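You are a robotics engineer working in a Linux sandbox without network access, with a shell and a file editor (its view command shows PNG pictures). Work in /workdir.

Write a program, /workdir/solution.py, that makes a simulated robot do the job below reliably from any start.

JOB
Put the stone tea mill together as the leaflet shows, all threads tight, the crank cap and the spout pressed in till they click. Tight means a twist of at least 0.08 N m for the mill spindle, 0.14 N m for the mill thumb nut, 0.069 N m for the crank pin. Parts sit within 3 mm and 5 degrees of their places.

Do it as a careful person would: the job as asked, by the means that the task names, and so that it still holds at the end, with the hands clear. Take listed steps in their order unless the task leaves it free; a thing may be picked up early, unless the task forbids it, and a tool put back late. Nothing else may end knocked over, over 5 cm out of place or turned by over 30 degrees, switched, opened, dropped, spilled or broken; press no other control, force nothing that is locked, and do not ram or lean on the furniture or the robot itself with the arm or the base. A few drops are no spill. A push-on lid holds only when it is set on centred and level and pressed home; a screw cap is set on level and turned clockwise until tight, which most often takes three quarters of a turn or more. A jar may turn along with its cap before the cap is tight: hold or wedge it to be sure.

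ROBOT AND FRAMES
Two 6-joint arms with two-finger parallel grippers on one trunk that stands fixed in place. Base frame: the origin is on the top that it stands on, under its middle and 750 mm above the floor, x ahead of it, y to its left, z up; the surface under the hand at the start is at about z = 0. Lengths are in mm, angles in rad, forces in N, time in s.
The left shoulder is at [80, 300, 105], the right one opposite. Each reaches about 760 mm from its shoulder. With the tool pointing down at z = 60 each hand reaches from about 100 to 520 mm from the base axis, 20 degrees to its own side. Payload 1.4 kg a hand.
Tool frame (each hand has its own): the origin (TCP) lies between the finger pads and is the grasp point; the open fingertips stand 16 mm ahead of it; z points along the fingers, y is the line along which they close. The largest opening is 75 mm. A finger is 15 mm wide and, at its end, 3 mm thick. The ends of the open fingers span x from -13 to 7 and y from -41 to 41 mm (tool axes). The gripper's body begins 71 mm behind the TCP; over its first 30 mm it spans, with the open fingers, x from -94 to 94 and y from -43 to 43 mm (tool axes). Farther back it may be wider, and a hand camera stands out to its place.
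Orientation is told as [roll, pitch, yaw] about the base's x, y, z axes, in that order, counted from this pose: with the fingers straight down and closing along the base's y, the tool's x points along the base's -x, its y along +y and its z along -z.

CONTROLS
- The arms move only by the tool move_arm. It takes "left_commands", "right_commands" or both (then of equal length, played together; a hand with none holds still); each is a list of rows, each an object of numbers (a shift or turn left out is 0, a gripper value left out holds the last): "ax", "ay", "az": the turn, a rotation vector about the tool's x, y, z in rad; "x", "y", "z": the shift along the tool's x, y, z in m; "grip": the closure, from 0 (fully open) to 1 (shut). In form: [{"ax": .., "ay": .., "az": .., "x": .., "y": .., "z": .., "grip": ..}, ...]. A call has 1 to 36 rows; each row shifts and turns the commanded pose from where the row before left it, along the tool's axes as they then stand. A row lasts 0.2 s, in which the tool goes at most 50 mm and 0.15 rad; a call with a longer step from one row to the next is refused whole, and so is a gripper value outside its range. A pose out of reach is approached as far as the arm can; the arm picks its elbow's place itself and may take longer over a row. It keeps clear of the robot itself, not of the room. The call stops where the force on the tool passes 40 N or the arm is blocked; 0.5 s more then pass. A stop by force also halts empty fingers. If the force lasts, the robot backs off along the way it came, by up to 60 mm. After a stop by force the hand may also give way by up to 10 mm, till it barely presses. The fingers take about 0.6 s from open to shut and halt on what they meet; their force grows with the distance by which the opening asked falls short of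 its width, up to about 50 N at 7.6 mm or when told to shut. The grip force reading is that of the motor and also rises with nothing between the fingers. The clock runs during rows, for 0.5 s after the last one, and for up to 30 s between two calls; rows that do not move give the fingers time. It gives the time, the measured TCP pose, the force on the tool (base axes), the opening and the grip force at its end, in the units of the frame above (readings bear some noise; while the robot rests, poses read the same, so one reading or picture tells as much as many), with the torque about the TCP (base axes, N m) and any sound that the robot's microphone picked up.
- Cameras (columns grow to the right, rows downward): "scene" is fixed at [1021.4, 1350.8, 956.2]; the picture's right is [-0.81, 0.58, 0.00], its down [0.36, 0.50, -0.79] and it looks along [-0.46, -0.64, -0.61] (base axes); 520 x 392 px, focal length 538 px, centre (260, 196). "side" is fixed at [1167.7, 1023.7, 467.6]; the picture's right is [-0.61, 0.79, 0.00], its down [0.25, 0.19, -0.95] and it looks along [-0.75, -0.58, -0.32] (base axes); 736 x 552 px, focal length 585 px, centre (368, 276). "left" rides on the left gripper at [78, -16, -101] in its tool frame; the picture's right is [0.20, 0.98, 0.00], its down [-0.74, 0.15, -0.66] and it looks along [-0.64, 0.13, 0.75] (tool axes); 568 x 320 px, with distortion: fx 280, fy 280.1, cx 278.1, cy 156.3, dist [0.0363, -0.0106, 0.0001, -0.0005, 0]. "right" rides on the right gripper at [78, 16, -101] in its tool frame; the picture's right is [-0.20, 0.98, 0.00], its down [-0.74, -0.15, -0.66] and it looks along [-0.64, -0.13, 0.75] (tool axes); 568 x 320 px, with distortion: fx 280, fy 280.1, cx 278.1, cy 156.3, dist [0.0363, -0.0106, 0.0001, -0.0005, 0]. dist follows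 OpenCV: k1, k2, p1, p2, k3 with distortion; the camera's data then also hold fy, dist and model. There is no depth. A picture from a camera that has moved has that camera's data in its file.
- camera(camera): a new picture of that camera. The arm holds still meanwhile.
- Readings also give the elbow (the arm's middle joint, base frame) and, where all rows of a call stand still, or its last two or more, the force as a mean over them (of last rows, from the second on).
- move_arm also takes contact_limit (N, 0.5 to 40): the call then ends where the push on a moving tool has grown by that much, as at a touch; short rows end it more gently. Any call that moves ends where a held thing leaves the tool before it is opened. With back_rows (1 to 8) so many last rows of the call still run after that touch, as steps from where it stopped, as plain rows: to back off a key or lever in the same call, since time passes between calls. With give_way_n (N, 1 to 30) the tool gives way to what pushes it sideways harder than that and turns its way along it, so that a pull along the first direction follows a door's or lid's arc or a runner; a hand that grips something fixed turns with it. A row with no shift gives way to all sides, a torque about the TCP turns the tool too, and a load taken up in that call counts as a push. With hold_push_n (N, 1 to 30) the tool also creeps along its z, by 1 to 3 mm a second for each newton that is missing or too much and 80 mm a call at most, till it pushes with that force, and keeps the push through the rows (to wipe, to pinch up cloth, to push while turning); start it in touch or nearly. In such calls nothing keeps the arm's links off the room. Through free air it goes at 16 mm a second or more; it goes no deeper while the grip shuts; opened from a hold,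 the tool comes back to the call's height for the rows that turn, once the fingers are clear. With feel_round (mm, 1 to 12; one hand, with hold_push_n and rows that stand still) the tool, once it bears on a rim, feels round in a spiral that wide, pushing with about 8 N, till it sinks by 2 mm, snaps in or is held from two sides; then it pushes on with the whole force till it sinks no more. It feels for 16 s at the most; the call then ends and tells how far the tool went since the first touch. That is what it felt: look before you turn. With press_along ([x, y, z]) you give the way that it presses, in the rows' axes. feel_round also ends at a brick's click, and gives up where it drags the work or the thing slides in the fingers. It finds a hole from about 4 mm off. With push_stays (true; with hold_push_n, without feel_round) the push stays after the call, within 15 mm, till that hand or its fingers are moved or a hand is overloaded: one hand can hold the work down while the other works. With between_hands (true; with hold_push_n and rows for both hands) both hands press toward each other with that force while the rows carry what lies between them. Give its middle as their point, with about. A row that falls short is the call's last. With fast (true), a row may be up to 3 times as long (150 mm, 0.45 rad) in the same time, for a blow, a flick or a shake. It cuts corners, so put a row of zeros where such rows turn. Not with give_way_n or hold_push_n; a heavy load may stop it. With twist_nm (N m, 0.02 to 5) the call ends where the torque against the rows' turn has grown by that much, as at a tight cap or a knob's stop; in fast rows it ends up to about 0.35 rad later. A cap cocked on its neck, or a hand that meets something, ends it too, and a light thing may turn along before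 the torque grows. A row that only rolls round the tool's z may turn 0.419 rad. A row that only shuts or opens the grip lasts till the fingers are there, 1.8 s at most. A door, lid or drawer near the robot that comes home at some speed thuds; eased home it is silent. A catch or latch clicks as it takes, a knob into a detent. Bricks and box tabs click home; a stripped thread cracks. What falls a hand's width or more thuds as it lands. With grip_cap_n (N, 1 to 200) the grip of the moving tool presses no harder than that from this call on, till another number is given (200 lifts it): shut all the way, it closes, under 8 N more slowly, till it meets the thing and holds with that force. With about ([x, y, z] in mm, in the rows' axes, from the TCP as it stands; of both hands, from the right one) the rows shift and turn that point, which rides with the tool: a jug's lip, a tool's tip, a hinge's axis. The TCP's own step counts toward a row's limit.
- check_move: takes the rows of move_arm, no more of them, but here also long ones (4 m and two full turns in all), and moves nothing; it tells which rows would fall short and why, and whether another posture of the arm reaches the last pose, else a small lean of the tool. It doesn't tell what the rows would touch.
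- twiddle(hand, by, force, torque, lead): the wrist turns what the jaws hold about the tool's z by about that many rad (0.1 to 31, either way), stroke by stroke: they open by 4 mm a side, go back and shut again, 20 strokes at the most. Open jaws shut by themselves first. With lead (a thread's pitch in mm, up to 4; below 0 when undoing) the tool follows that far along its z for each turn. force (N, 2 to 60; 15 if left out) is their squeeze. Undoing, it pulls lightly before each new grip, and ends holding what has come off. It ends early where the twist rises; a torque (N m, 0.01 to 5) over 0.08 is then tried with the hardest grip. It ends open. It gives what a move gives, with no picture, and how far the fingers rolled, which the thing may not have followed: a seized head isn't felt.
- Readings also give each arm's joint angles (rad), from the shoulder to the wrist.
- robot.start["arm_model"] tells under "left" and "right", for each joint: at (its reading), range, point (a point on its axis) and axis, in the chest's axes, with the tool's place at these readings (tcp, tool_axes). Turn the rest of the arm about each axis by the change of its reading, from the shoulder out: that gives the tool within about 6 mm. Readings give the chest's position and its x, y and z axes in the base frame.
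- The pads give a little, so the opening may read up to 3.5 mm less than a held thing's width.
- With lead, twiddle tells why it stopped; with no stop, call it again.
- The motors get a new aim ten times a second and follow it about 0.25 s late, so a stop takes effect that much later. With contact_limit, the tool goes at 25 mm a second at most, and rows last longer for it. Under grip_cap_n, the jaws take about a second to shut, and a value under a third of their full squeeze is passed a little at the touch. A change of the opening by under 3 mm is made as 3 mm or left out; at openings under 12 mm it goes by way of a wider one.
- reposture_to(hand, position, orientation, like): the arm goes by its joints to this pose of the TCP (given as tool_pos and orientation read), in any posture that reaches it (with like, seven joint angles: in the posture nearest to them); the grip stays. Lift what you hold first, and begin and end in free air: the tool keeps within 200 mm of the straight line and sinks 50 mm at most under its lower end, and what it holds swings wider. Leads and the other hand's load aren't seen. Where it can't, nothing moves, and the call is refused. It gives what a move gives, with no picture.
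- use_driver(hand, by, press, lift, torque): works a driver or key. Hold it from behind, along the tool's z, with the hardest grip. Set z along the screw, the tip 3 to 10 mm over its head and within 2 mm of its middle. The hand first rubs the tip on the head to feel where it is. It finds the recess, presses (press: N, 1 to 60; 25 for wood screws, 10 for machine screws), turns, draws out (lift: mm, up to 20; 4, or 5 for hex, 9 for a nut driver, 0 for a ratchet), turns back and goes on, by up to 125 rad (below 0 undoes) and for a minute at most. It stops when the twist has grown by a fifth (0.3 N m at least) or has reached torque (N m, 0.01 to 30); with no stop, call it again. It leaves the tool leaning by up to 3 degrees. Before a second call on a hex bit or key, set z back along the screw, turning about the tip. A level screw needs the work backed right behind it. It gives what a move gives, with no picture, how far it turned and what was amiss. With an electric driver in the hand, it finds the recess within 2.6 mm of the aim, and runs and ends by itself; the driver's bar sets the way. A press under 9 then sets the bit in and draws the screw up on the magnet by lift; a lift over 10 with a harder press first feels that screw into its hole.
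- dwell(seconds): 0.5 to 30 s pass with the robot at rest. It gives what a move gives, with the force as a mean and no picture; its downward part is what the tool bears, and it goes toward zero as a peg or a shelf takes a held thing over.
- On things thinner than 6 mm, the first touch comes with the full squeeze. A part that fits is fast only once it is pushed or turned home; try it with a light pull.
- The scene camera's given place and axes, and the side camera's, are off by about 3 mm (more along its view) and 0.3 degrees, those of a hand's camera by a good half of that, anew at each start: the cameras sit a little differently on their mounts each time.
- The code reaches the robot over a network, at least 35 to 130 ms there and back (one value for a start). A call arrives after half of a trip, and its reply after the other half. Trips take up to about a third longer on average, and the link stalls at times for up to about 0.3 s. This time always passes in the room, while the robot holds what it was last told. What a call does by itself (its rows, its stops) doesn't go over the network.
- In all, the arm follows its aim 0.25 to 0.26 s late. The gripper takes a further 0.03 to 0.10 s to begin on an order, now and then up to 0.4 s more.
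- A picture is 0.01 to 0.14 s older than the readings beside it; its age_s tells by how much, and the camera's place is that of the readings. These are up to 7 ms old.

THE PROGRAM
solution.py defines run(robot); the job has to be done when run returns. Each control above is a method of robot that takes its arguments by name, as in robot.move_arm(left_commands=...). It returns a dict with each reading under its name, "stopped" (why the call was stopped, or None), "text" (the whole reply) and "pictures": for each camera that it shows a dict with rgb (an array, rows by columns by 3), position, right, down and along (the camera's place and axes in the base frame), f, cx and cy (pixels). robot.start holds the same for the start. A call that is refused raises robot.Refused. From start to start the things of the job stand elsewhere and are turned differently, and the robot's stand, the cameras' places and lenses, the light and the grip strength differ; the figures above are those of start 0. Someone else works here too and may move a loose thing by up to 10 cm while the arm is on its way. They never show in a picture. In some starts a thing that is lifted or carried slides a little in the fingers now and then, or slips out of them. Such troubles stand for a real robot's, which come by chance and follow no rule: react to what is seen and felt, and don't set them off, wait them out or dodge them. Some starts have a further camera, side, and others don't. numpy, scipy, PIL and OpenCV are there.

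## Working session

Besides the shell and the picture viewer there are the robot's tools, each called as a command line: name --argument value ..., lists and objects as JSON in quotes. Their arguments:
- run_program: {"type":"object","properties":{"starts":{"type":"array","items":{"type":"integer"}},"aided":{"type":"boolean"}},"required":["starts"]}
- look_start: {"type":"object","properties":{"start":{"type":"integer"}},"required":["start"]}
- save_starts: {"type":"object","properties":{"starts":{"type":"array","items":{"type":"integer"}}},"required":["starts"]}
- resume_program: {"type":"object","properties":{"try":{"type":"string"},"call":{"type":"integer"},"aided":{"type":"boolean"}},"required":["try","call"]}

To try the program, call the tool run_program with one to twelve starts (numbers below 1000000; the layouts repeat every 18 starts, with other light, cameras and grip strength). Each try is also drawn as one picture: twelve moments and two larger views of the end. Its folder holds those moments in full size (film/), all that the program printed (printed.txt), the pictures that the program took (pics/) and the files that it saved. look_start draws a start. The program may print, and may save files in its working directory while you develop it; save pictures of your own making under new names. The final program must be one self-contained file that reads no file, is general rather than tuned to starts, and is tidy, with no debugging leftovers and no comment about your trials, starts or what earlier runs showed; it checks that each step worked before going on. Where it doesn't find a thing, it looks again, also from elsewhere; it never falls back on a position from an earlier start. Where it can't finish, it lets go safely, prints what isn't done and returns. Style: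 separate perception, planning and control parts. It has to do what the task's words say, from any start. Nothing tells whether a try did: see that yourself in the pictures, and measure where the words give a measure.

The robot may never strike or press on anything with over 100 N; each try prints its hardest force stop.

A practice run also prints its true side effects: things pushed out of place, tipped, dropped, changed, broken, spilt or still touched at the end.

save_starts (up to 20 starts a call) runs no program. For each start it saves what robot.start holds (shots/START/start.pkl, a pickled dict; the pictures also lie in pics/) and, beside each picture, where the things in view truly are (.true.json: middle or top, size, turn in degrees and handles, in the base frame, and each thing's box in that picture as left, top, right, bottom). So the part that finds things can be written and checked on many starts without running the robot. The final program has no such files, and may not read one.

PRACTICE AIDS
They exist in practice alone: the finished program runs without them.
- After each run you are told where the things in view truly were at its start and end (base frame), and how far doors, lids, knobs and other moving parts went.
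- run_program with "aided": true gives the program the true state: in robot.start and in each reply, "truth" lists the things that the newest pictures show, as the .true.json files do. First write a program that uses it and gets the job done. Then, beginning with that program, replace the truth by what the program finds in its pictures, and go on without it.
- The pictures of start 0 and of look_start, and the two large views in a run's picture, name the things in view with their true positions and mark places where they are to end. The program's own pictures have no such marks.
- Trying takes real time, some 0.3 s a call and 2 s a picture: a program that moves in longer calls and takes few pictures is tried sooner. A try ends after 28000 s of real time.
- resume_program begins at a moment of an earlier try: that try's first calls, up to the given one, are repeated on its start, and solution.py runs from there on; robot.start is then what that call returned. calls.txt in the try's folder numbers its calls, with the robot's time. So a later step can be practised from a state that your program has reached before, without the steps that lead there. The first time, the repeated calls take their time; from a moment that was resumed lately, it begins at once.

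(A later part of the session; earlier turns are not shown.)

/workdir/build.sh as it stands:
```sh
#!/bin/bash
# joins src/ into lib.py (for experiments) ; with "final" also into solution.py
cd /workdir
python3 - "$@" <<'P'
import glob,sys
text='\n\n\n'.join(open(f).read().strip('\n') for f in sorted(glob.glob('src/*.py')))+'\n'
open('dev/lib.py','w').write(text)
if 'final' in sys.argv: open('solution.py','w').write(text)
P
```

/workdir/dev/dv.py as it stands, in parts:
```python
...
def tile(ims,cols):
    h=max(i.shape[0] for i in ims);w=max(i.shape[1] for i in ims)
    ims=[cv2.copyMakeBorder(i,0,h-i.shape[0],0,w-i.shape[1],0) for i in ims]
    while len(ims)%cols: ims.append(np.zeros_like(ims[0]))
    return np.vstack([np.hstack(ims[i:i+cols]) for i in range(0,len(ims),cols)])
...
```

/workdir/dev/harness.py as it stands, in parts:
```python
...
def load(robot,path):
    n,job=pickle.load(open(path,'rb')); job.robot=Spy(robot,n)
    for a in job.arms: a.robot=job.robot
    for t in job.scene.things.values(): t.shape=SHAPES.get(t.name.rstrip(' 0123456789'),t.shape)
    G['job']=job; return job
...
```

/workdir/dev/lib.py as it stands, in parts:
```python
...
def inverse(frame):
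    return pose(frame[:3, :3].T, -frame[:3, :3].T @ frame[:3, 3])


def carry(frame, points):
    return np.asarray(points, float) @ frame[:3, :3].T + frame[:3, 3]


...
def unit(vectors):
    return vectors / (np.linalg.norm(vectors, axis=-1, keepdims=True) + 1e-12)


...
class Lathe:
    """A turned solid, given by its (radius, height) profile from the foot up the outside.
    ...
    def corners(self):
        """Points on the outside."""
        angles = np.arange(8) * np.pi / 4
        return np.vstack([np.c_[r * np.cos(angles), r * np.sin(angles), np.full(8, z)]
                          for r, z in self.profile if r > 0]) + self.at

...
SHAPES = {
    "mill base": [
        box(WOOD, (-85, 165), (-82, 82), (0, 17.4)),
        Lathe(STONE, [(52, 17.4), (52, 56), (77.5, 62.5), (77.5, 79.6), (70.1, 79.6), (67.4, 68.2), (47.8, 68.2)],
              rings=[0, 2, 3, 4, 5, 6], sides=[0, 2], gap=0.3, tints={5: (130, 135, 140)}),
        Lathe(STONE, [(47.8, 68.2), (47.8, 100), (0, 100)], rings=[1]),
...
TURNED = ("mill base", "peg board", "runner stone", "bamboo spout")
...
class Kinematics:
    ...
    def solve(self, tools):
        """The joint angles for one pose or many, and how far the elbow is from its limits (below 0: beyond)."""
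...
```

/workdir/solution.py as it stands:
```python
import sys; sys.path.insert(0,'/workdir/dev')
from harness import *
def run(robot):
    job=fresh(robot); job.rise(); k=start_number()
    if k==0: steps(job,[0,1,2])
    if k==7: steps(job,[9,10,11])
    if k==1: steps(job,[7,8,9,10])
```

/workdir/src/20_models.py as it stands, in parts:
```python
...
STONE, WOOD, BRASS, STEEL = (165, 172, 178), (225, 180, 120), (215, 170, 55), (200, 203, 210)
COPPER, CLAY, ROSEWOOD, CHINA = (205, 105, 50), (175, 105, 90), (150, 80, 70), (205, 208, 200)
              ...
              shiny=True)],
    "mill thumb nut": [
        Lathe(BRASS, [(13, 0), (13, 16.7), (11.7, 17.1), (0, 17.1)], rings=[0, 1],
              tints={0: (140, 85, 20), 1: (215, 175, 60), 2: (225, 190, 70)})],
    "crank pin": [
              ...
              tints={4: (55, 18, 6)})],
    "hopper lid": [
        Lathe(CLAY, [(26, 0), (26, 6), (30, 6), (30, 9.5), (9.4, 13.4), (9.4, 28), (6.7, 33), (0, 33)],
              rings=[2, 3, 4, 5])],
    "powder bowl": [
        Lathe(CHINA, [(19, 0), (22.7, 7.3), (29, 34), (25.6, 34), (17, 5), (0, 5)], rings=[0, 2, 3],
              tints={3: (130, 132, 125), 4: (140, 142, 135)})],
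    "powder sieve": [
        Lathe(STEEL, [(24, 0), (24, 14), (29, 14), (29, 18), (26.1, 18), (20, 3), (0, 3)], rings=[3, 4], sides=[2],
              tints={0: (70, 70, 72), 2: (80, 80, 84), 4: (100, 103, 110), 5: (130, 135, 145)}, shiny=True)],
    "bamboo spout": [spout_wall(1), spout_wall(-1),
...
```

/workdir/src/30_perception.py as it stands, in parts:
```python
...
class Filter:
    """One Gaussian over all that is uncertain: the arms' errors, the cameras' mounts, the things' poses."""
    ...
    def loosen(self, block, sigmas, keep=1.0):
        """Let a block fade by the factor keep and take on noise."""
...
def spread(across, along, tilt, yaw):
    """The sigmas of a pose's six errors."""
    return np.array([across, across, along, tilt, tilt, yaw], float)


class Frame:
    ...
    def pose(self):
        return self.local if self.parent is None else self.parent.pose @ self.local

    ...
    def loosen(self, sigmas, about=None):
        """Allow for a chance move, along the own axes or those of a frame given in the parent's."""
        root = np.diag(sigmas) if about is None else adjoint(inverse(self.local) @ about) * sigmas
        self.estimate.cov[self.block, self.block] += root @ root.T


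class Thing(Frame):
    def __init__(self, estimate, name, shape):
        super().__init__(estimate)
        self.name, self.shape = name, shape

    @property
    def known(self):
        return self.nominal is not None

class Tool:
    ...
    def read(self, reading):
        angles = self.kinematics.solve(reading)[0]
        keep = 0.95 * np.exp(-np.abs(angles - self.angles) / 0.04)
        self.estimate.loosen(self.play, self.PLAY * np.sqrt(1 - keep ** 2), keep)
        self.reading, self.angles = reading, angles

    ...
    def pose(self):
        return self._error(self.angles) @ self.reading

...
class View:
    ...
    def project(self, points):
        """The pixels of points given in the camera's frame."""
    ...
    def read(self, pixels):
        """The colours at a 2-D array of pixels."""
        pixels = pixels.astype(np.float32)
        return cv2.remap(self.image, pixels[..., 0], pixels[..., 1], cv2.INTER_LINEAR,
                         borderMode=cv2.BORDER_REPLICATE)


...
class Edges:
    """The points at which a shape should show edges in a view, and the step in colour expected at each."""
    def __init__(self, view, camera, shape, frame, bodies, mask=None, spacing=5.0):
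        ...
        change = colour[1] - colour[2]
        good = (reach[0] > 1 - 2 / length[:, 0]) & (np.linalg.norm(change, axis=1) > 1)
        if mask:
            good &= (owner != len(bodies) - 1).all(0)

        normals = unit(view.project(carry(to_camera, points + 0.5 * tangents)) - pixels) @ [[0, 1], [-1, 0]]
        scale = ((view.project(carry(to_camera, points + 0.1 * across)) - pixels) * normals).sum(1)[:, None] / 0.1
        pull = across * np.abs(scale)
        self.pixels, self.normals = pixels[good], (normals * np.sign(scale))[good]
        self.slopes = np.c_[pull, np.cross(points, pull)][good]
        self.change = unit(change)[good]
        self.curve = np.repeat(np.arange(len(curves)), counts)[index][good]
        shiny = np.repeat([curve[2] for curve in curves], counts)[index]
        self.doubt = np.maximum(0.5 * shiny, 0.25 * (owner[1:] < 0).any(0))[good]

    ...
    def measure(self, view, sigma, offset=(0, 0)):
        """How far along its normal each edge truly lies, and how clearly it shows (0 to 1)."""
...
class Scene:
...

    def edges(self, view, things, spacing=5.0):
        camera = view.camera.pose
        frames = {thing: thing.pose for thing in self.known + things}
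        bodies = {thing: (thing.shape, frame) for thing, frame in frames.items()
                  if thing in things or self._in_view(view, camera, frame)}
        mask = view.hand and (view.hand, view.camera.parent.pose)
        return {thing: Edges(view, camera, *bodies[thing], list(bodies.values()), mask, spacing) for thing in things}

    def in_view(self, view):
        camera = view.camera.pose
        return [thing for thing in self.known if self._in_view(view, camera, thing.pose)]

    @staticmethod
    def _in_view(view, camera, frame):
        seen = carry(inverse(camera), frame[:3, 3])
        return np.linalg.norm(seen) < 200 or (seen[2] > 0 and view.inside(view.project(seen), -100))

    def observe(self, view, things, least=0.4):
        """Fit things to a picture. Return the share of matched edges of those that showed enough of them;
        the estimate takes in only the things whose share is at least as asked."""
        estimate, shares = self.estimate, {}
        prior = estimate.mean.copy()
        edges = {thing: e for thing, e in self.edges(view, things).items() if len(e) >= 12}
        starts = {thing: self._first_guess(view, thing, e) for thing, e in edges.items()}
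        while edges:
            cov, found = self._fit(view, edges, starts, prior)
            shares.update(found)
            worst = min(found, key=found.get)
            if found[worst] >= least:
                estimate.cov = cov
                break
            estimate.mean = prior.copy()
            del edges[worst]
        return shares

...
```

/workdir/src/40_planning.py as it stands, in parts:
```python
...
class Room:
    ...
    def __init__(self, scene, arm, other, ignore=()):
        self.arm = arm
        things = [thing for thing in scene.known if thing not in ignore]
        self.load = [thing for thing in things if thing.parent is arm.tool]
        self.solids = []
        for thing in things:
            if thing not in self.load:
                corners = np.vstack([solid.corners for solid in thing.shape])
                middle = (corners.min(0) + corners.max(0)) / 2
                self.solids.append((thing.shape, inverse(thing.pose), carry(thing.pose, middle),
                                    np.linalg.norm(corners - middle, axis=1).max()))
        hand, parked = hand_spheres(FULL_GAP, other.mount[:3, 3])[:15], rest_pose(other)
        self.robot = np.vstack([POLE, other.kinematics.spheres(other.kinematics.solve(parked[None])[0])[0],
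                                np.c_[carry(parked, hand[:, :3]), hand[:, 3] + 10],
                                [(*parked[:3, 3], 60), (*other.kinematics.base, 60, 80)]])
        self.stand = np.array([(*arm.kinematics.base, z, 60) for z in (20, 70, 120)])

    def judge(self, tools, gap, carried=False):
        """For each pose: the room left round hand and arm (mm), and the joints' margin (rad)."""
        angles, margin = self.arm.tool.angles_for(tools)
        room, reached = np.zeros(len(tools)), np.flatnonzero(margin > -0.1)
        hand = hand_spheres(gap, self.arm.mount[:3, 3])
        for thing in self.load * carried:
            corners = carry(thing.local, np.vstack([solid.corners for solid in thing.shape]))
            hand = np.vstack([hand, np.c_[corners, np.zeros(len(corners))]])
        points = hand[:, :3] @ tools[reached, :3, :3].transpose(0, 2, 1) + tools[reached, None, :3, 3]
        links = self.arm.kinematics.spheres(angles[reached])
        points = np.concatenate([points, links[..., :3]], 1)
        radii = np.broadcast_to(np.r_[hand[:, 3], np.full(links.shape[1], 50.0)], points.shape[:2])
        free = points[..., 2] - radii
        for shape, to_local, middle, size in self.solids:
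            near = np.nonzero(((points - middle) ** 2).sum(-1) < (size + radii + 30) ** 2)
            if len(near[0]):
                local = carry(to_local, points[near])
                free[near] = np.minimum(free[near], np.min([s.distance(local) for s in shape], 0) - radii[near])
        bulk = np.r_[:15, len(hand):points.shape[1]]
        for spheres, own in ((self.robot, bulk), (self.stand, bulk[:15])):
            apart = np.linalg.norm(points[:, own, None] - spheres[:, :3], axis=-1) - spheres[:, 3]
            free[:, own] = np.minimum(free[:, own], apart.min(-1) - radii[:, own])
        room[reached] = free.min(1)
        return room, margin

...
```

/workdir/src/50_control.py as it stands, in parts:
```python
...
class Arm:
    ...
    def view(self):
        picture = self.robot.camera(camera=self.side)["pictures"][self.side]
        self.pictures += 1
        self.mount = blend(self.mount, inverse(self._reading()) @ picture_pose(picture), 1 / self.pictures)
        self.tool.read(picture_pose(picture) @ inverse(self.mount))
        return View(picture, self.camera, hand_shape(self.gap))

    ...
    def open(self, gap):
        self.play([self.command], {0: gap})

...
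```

View /workdir/tmp/a.png

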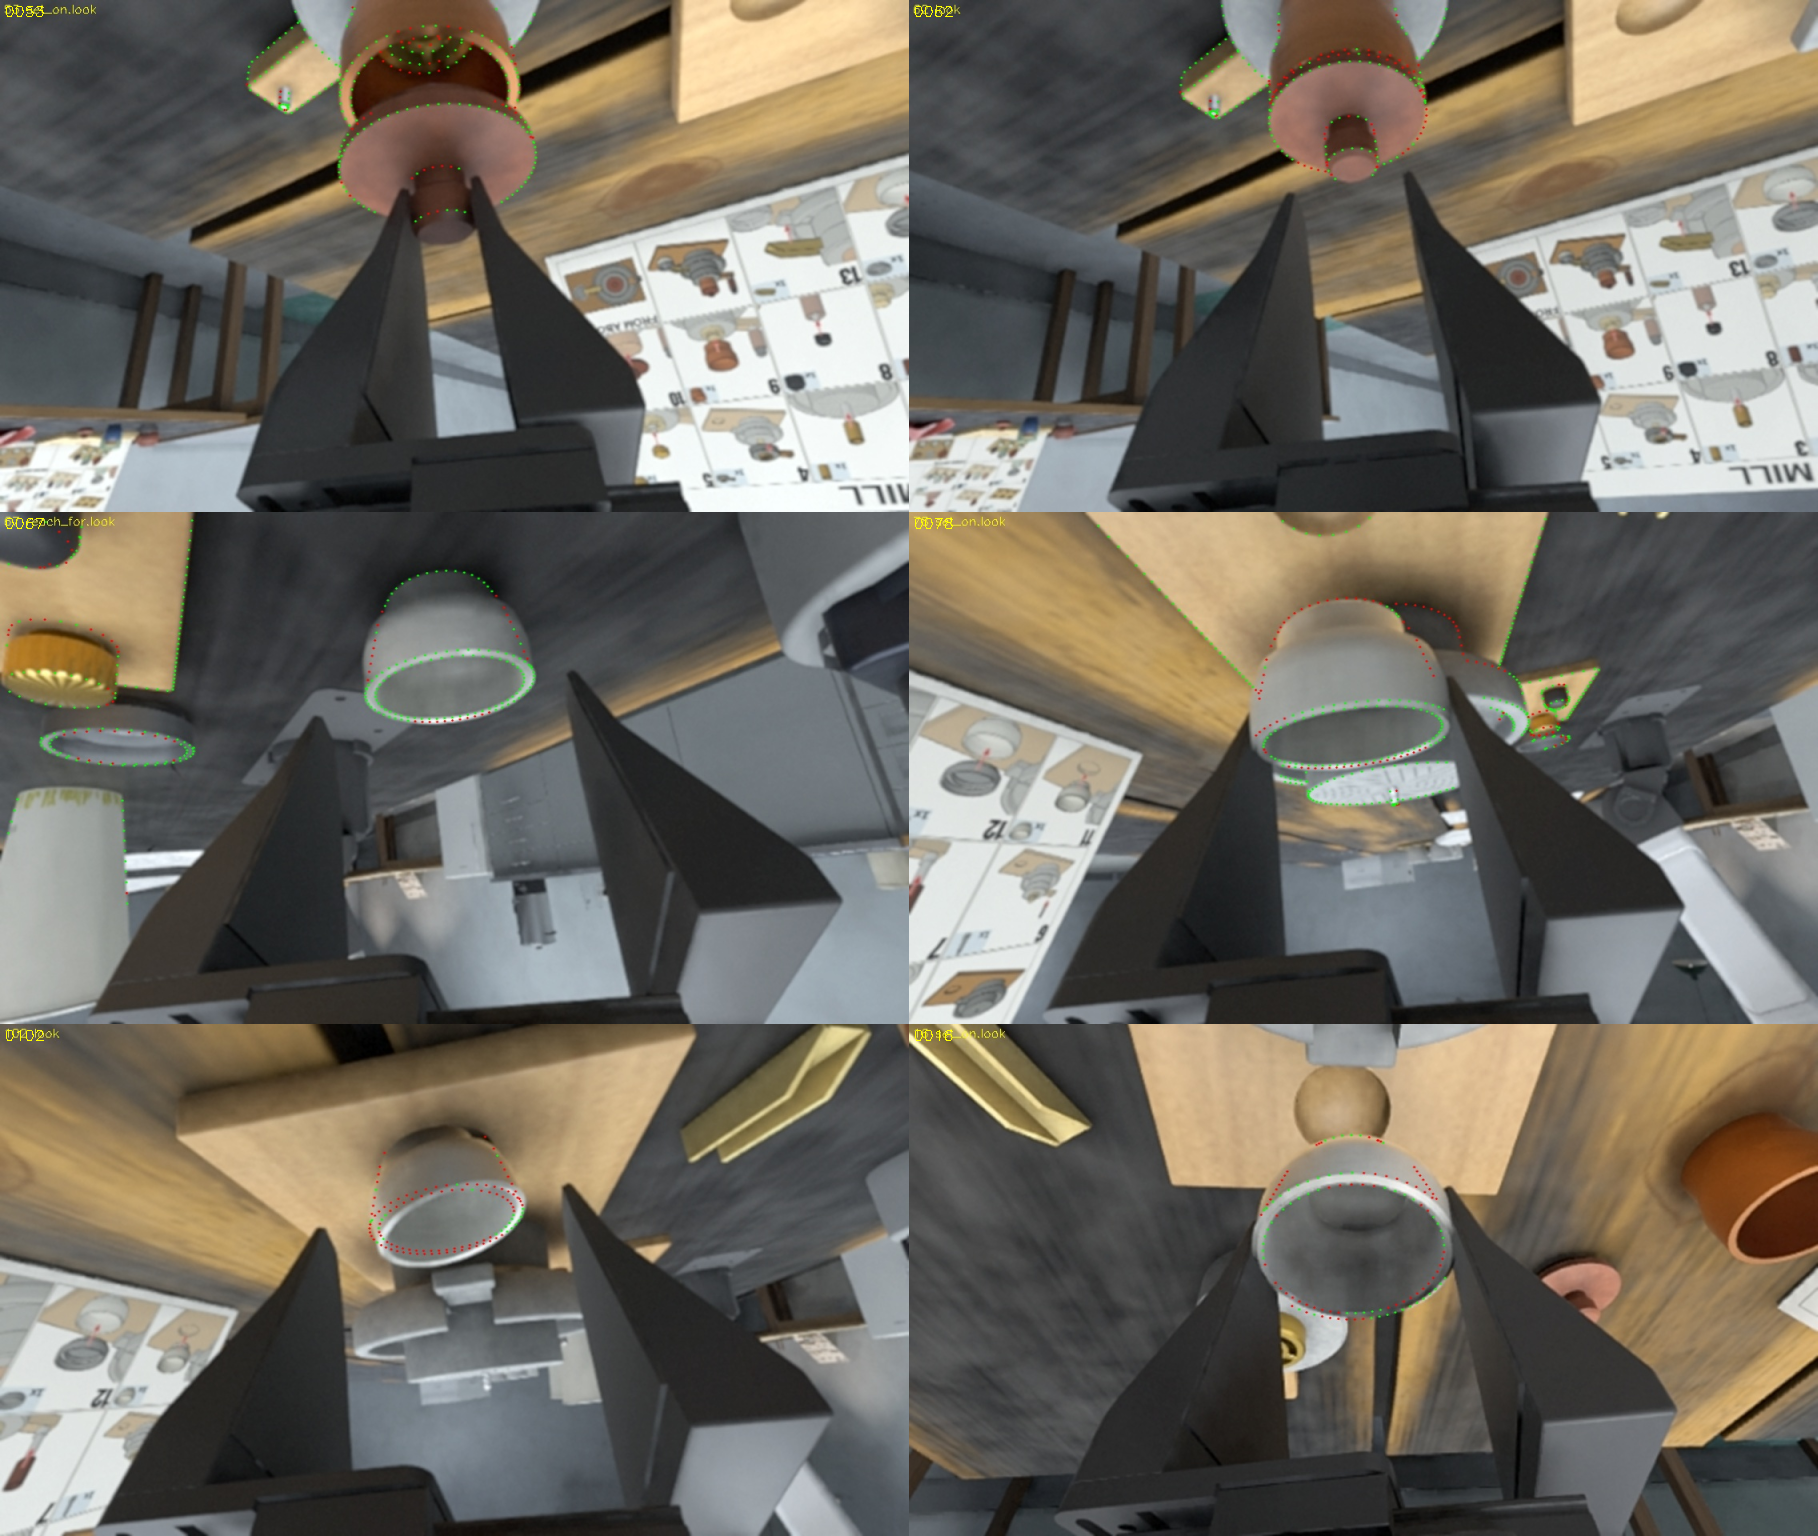

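```bash
cd /workdir && cat > dev/refine.py <<'P'
"""per-curve residuals of a thing's model over dumped looks; zoomed crops"""
from dv import *
def load(f):
    sc,v=pickle.load(open(f,'rb'))
    for t in sc.things.values(): t.shape=SHAPES.get(t.name.rstrip(' 0123456789'),t.shape)
    return sc,v
def crop(sc,v,name,size=420,dots=True,gamma=.7,only=True):
    th=sc[name]; C=np.vstack([s.corners for s in th.shape]); px=v.project(carry(inverse(v.camera.pose)@th.pose,C))
    lo,hi=px.min(0),px.max(0); c=(lo+hi)/2; h=(hi-lo).max()*.6; k=size/(2*h)
    M=np.array([[k,0,size/2-k*c[0]],[0,k,size/2-k*c[1]]])
    im=cv2.warpAffine((255*(v.rgb[:,:,::-1]/255.)**gamma).astype(np.uint8),M,(size,size),flags=cv2.INTER_CUBIC)
    if dots:
        e=sc.edges(v,[th],3)[th]
        if len(e):
            m,cl=e.measure(v,.45)
            for u,ok in zip(e.pixels@M[:,:2].T+M[:,2],(cl>0)&(np.abs(m)<.9)): cv2.circle(im,tuple(np.round(u*16).astype(int).tolist()),14,(0,255,0) if ok else (0,0,255),-1,cv2.LINE_AA,4)
    return im
def refit(sc,v,name,s=(1,1,.02)):
    th=sc[name]; th.loosen(spread(s[0],s[1],s[2],.02*(name in TURNED))); return sc.observe(v,[th],0).get(th,0)
def residuals(items,name,sigma=1.2):
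    acc={}
    for sc,v in items:
        th=sc[name]; e=sc.edges(v,[th],2.5)[th]
        if len(e)<12: continue
        m,c=e.measure(v,sigma); eye=carry(inverse(th.pose),v.camera.pose[:3,3]); P=carry(inverse(th.pose),e.points); pull=e.slopes[:,:3]@th.pose[:3,:3]
        rad=unit(P*(1,1,0)); J=np.c_[(pull*rad).sum(1),pull[:,2]]; R=np.hypot(*P[:,:2].T)
        for k in np.unique(e.curve):
            o=e.curve==k; ring=np.ptp(P[o,2])<1e-3 and o.sum()>2 and np.ptp(R[o])<1e-3
            key=('ring',round(R[o][0],1),round(P[o,2][0],1)) if ring else None
            for i in np.flatnonzero(o):
                acc.setdefault(key or ('side',0,5*(P[i,2]//5)),[]).append((*J[i],m[i],c[i]))
    for key,a in sorted(acc.items(),key=lambda x:(x[0][0],x[0][2])):
        a=np.array(a); d=np.zeros(2)
        for _ in range(10):
            w=a[:,3]/(.3**2+(a[:,2]-a[:,:2]@d)**2); d=np.linalg.solve((a[:,:2]*w[:,None]).T@a[:,:2]+np.diag([1,1 if key[0]=='ring' else 1e6])*8,(a[:,:2]*w[:,None]).T@a[:,2])
        print('  %s r%.1f z%.1f n%d  dr %.2f dz %.2f  match now %.2f after %.2f'%(*key,len(a),*d,np.mean((a[:,3]>0)&(np.abs(a[:,2])<.9)),np.mean((a[:,3]>0)&(np.abs(a[:,2]-a[:,:2]@d)<.9))))
P
python3 - <<'P'
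p='/workdir/src/30_perception.py'; s=open(p).read()
s=s.replace('''        self.pixels, self.normals = pixels[good], (normals * np.sign(scale))[good]
''','''        self.points, self.pixels, self.normals = points[good], pixels[good], (normals * np.sign(scale))[good]
''')
s=s.replace('''        self.name, self.shape = name, shape
''','''        self.name, self.shape = name, shape
        self.corners = np.vstack([solid.corners for solid in shape])
        self.middle = (self.corners.min(0) + self.corners.max(0)) / 2
        self.size = np.linalg.norm(self.corners - self.middle, axis=1).max()
''')
i=s.index('    def edges(self, view, things'); j=s.index('    def observe(')
s=s[:i]+'''    def in_view(self, view):
        to_camera, found = inverse(view.camera.pose), []
        slopes = view.size / 2 / view.focal
        for thing in self.known:
            seen = carry(to_camera @ thing.pose, thing.middle)
            if np.all(np.abs(seen[:2]) - slopes * seen[2] < thing.size * np.hypot(1, slopes)):
                found.append(thing)
        return found

    def edges(self, view, things, spacing=5.0):
        camera = view.camera.pose
        bodies = {thing: (thing.shape, thing.pose) for thing in self.in_view(view) + things}
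        mask = view.hand and (view.hand, view.camera.parent.pose)
        return {thing: Edges(view, camera, *bodies[thing], list(bodies.values()), mask, spacing) for thing in things}

'''+s[j:]
open(p,'w').write(s)
p='/workdir/src/40_planning.py'; s=open(p).read()
i=s.index('        self.solids = []'); j=s.index('        hand, parked =')
s=s[:i]+'''        self.solids = [(thing.shape, inverse(thing.pose), carry(thing.pose, thing.middle), thing.size)
                       for thing in things if thing not in self.load]
'''+s[j:]
s=s.replace('''            corners = carry(thing.local, np.vstack([solid.corners for solid in thing.shape]))
            hand = np.vstack([hand, np.c_[corners, np.zeros(len(corners))]])''','''            hand = np.vstack([hand, np.c_[carry(thing.local, thing.corners), np.zeros(len(thing.corners))]])''')
open(p,'w').write(s)
for p in ('/workdir/dev/refine.py','/workdir/dev/harness.py'):
    s=open(p).read()
    s=s.replace("t.shape=SHAPES.get(t.name.rstrip(' 0123456789'),t.shape)","reshape(t)")
    open(p,'w').write(s)
open('/workdir/dev/dv.py','a').write('''def reshape(t):
    n=Thing(Filter(),t.name,SHAPES.get(t.name.rstrip(' 0123456789'),t.shape)); t.shape,t.corners,t.middle,t.size=n.shape,n.corners,n.middle,n.size
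''')
P
sed -i 's/|left_\\w+( angles)?|right_\\w+( angles)?|/|left_[\\w ]+|right_[\\w ]+|/' dev/harness.py; ./build.sh
cat > tmp/r1.py <<'P'
import sys; sys.path.insert(0,'dev')
from refine import *
ims=[]
for f,n in [('1/d/0067','powder bowl'),('1/d/0075','powder bowl'),('1/d/0085','powder bowl'),('7/d/0007','powder bowl'),('1/d/0067','powder sieve'),('7/d/0007','powder sieve'),('1/d/0040','hopper lid'),('1/d/0050','hopper lid'),('1/d/0007','copper hopper'),('1/d/0017','copper hopper'),('1/d/0062','hopper lid'),('1/d/0067','mill thumb nut')]:
    sc,v=load(f'runs/011_start{f}.pkl'); ims.append(crop(sc,v,n))
cv2.imwrite('tmp/a.png',tile(ims,4))
P
python3 tmp/r1.py
```

```text
(no output)
```

View /workdir/tmp/a.png

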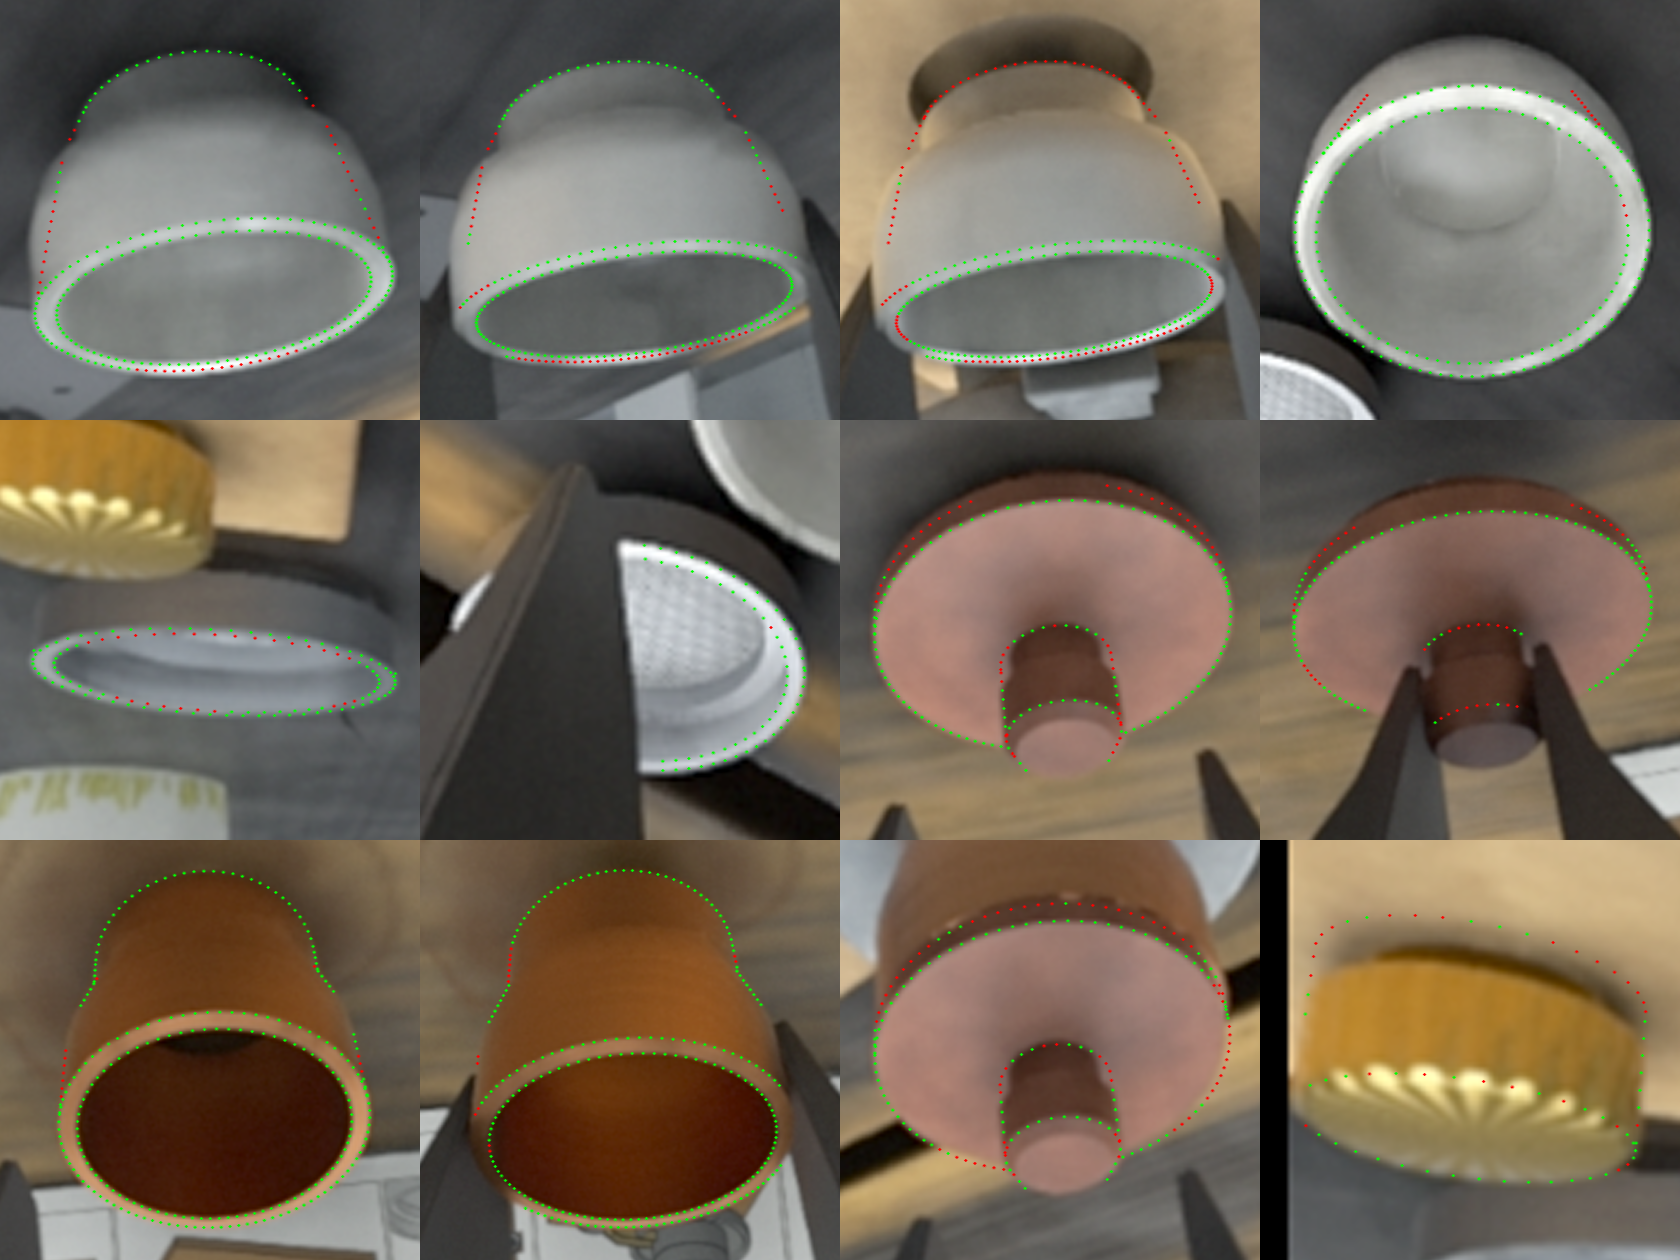

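```bash
cd /workdir && python3 - <<'P'
p='/workdir/src/20_models.py'; s=open(p).read()
def rep(name,new):
    global s
    i=s.index('    "%s": ['%name); j=s.index('\n    "',i+5)
    s=s[:i]+new+s[j:]
rep('powder bowl','''    "powder bowl": [
        Lathe(CHINA, [(19, 0), (19, 8), (23, 9), (27, 16), (29.5, 26), (29, 34), (25.6, 34), (25, 18), (17, 9), (0, 9)],
              rings=[0, 5, 6], sides=[0, 2, 3, 4], tints={6: (130, 132, 125), 7: (140, 142, 135), 8: (150, 152, 145)})],''')
rep('powder sieve','''    "powder sieve": [
        Lathe(STEEL, [(24, 0), (24, 6), (29, 6), (29, 18), (26.1, 18), (26.1, 9), (21, 9), (21, 3), (0, 3)],
              rings=[2, 3, 4], sides=[2], tints={0: (60, 60, 62), 2: (70, 68, 68), 4: (130, 133, 140)}, shiny=True)],''')
rep('hopper lid','''    "hopper lid": [
        Lathe(CLAY, [(26, 0), (26, 5), (30, 5), (30, 9.5), (8, 13.4), (8, 20), (9.7, 20), (9.7, 30), (8.5, 33.5),
                     (0, 33.5)], rings=[2, 3, 4, 8], sides=[2, 4, 6])],''')
rep('mill thumb nut','''    "mill thumb nut": [
        Lathe(BRASS, [(10, 0), (10, 4), (13, 4), (13, 16.7), (11.7, 17.1), (0, 17.1)], rings=[2, 3], sides=[2],
              tints={0: (90, 55, 10), 2: (150, 95, 20), 3: (215, 175, 60), 4: (225, 190, 70)})],''')
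open(p,'w').write(s)
p='/workdir/src/30_perception.py'; s=open(p).read()
s=s.replace("0.25 * (owner[1:] < 0).any(0))[good]","0.25 * (owner[1] != owner[2]))[good]")
open(p,'w').write(s)
P
./build.sh; cat > tmp/r2.py <<'P'
import sys; sys.path.insert(0,'dev')
from refine import *
files=sorted(glob.glob(sys.argv[1]),key=nat); ims=[]
for name in sys.argv[2:]:
    name=[n for n in SHAPES if n.endswith(name)][0]; items=[]
    for f in files:
        sc,v=load(f); th=sc[name]
        if not th.known or th not in sc.in_view(v) or np.linalg.norm(th.pose[:3,3]-v.camera.pose[:3,3])>260: continue
        if len(sc.edges(v,[th])[th])<30: continue
        sh=refit(sc,v,name,(1,.7,.015))
        if sh>.45: items.append((sc,v))
    print(name,len(items)); residuals(items,name)
    ims+=[crop(*items[i],name,300) for i in np.linspace(0,len(items)-1,6).astype(int)]
cv2.imwrite('tmp/a.png',tile(ims,6))
P
python3 tmp/r2.py 'runs/011*/d/*.pkl' bowl sieve lid nut hopper
```

```text
powder bowl 11
  ring r19.0 z0.0 n270  dr 0.32 dz 0.57  match now 0.91 after 0.97
  ring r29.0 z34.0 n1098  dr 0.03 dz 0.09  match now 0.75 after 0.79
  ring r25.6 z34.0 n1181  dr 0.01 dz -0.15  match now 0.85 after 0.82
  side r0.0 z0.0 n8  dr 0.41 dz -0.00  match now 0.38 after 1.00
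  side r0.0 z5.0 n14  dr 0.18 dz -0.00  match now 0.71 after 0.71
  side r0.0 z10.0 n48  dr 0.34 dz -0.00  match now 0.40 after 0.40
  side r0.0 z15.0 n72  dr 0.33 dz -0.00  match now 0.67 after 0.64
  side r0.0 z20.0 n51  dr 0.34 dz -0.00  match now 0.69 after 0.80
  side r0.0 z25.0 n32  dr -0.29 dz -0.00  match now 0.72 after 0.91
  side r0.0 z30.0 n24  dr -0.14 dz -0.00  match now 0.83 after 0.83
powder sieve 1
  ring r29.0 z18.0 n41  dr 0.09 dz 0.05  match now 1.00 after 1.00
  ring r26.1 z18.0 n19  dr 0.20 dz -0.44  match now 1.00 after 1.00
  side r0.0 z10.0 n2  dr -0.17 dz 0.00  match now 1.00 after 1.00
  side r0.0 z15.0 n1  dr -0.03 dz -0.00  match now 1.00 after 1.00
hopper lid 6
  ring r30.0 z5.0 n293  dr -0.34 dz -0.93  match now 0.65 after 0.79
  ring r30.0 z9.5 n619  dr -0.03 dz 0.05  match now 0.92 after 0.93
  ring r8.0 z13.4 n88  dr -0.36 dz -2.04  match now 0.23 after 0.99
  ring r8.5 z33.5 n159  dr -0.24 dz -2.18  match now 0.09 after 0.38
  side r0.0 z5.0 n34  dr -0.05 dz 0.00  match now 0.85 after 0.85
  side r0.0 z10.0 n6  dr 0.03 dz 0.00  match now 1.00 after 1.00
  side r0.0 z20.0 n16  dr 0.07 dz 0.00  match now 1.00 after 1.00
  side r0.0 z25.0 n18  dr 0.24 dz -0.00  match now 0.89 after 0.89
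mill thumb nut 2
  ring r13.0 z4.0 n43  dr -0.02 dz 0.91  match now 0.33 after 0.72
  ring r13.0 z16.7 n81  dr 0.08 dz -0.14  match now 0.78 after 0.79
  side r0.0 z0.0 n2  dr 0.05 dz 0.00  match now 1.00 after 1.00
  side r0.0 z5.0 n10  dr 0.08 dz 0.00  match now 1.00 after 1.00
  side r0.0 z10.0 n7  dr 0.05 dz 0.00  match now 0.86 after 1.00
  side r0.0 z15.0 n3  dr 0.11 dz 0.00  match now 1.00 after 1.00
copper hopper 9
  ring r25.4 z0.0 n269  dr -0.06 dz -0.20  match now 0.86 after 0.86
  ring r30.0 z50.0 n737  dr 0.05 dz 0.10  match now 0.90 after 0.91
  ring r26.6 z50.0 n708  dr 0.06 dz -0.03  match now 0.98 after 0.98
  side r0.0 z0.0 n45  dr -0.03 dz 0.00  match now 0.64 after 0.64
  side r0.0 z5.0 n41  dr -0.15 dz 0.00  match now 0.66 after 0.71
  side r0.0 z15.0 n18  dr -0.01 dz 0.00  match now 0.78 after 0.78
  side r0.0 z20.0 n55  dr -0.06 dz 0.00  match now 0.82 after 0.82
  side r0.0 z25.0 n58  dr 0.01 dz -0.00  match now 0.90 after 0.90
  side r0.0 z30.0 n36  dr -0.22 dz -0.00  match now 0.69 after 0.78
  side r0.0 z35.0 n34  dr -0.22 dz -0.00  match now 0.53 after 0.59
  side r0.0 z40.0 n32  dr -0.40 dz -0.00  match now 0.44 after 0.50
  side r0.0 z45.0 n32  dr -0.03 dz 0.00  match now 0.91 after 0.91
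```

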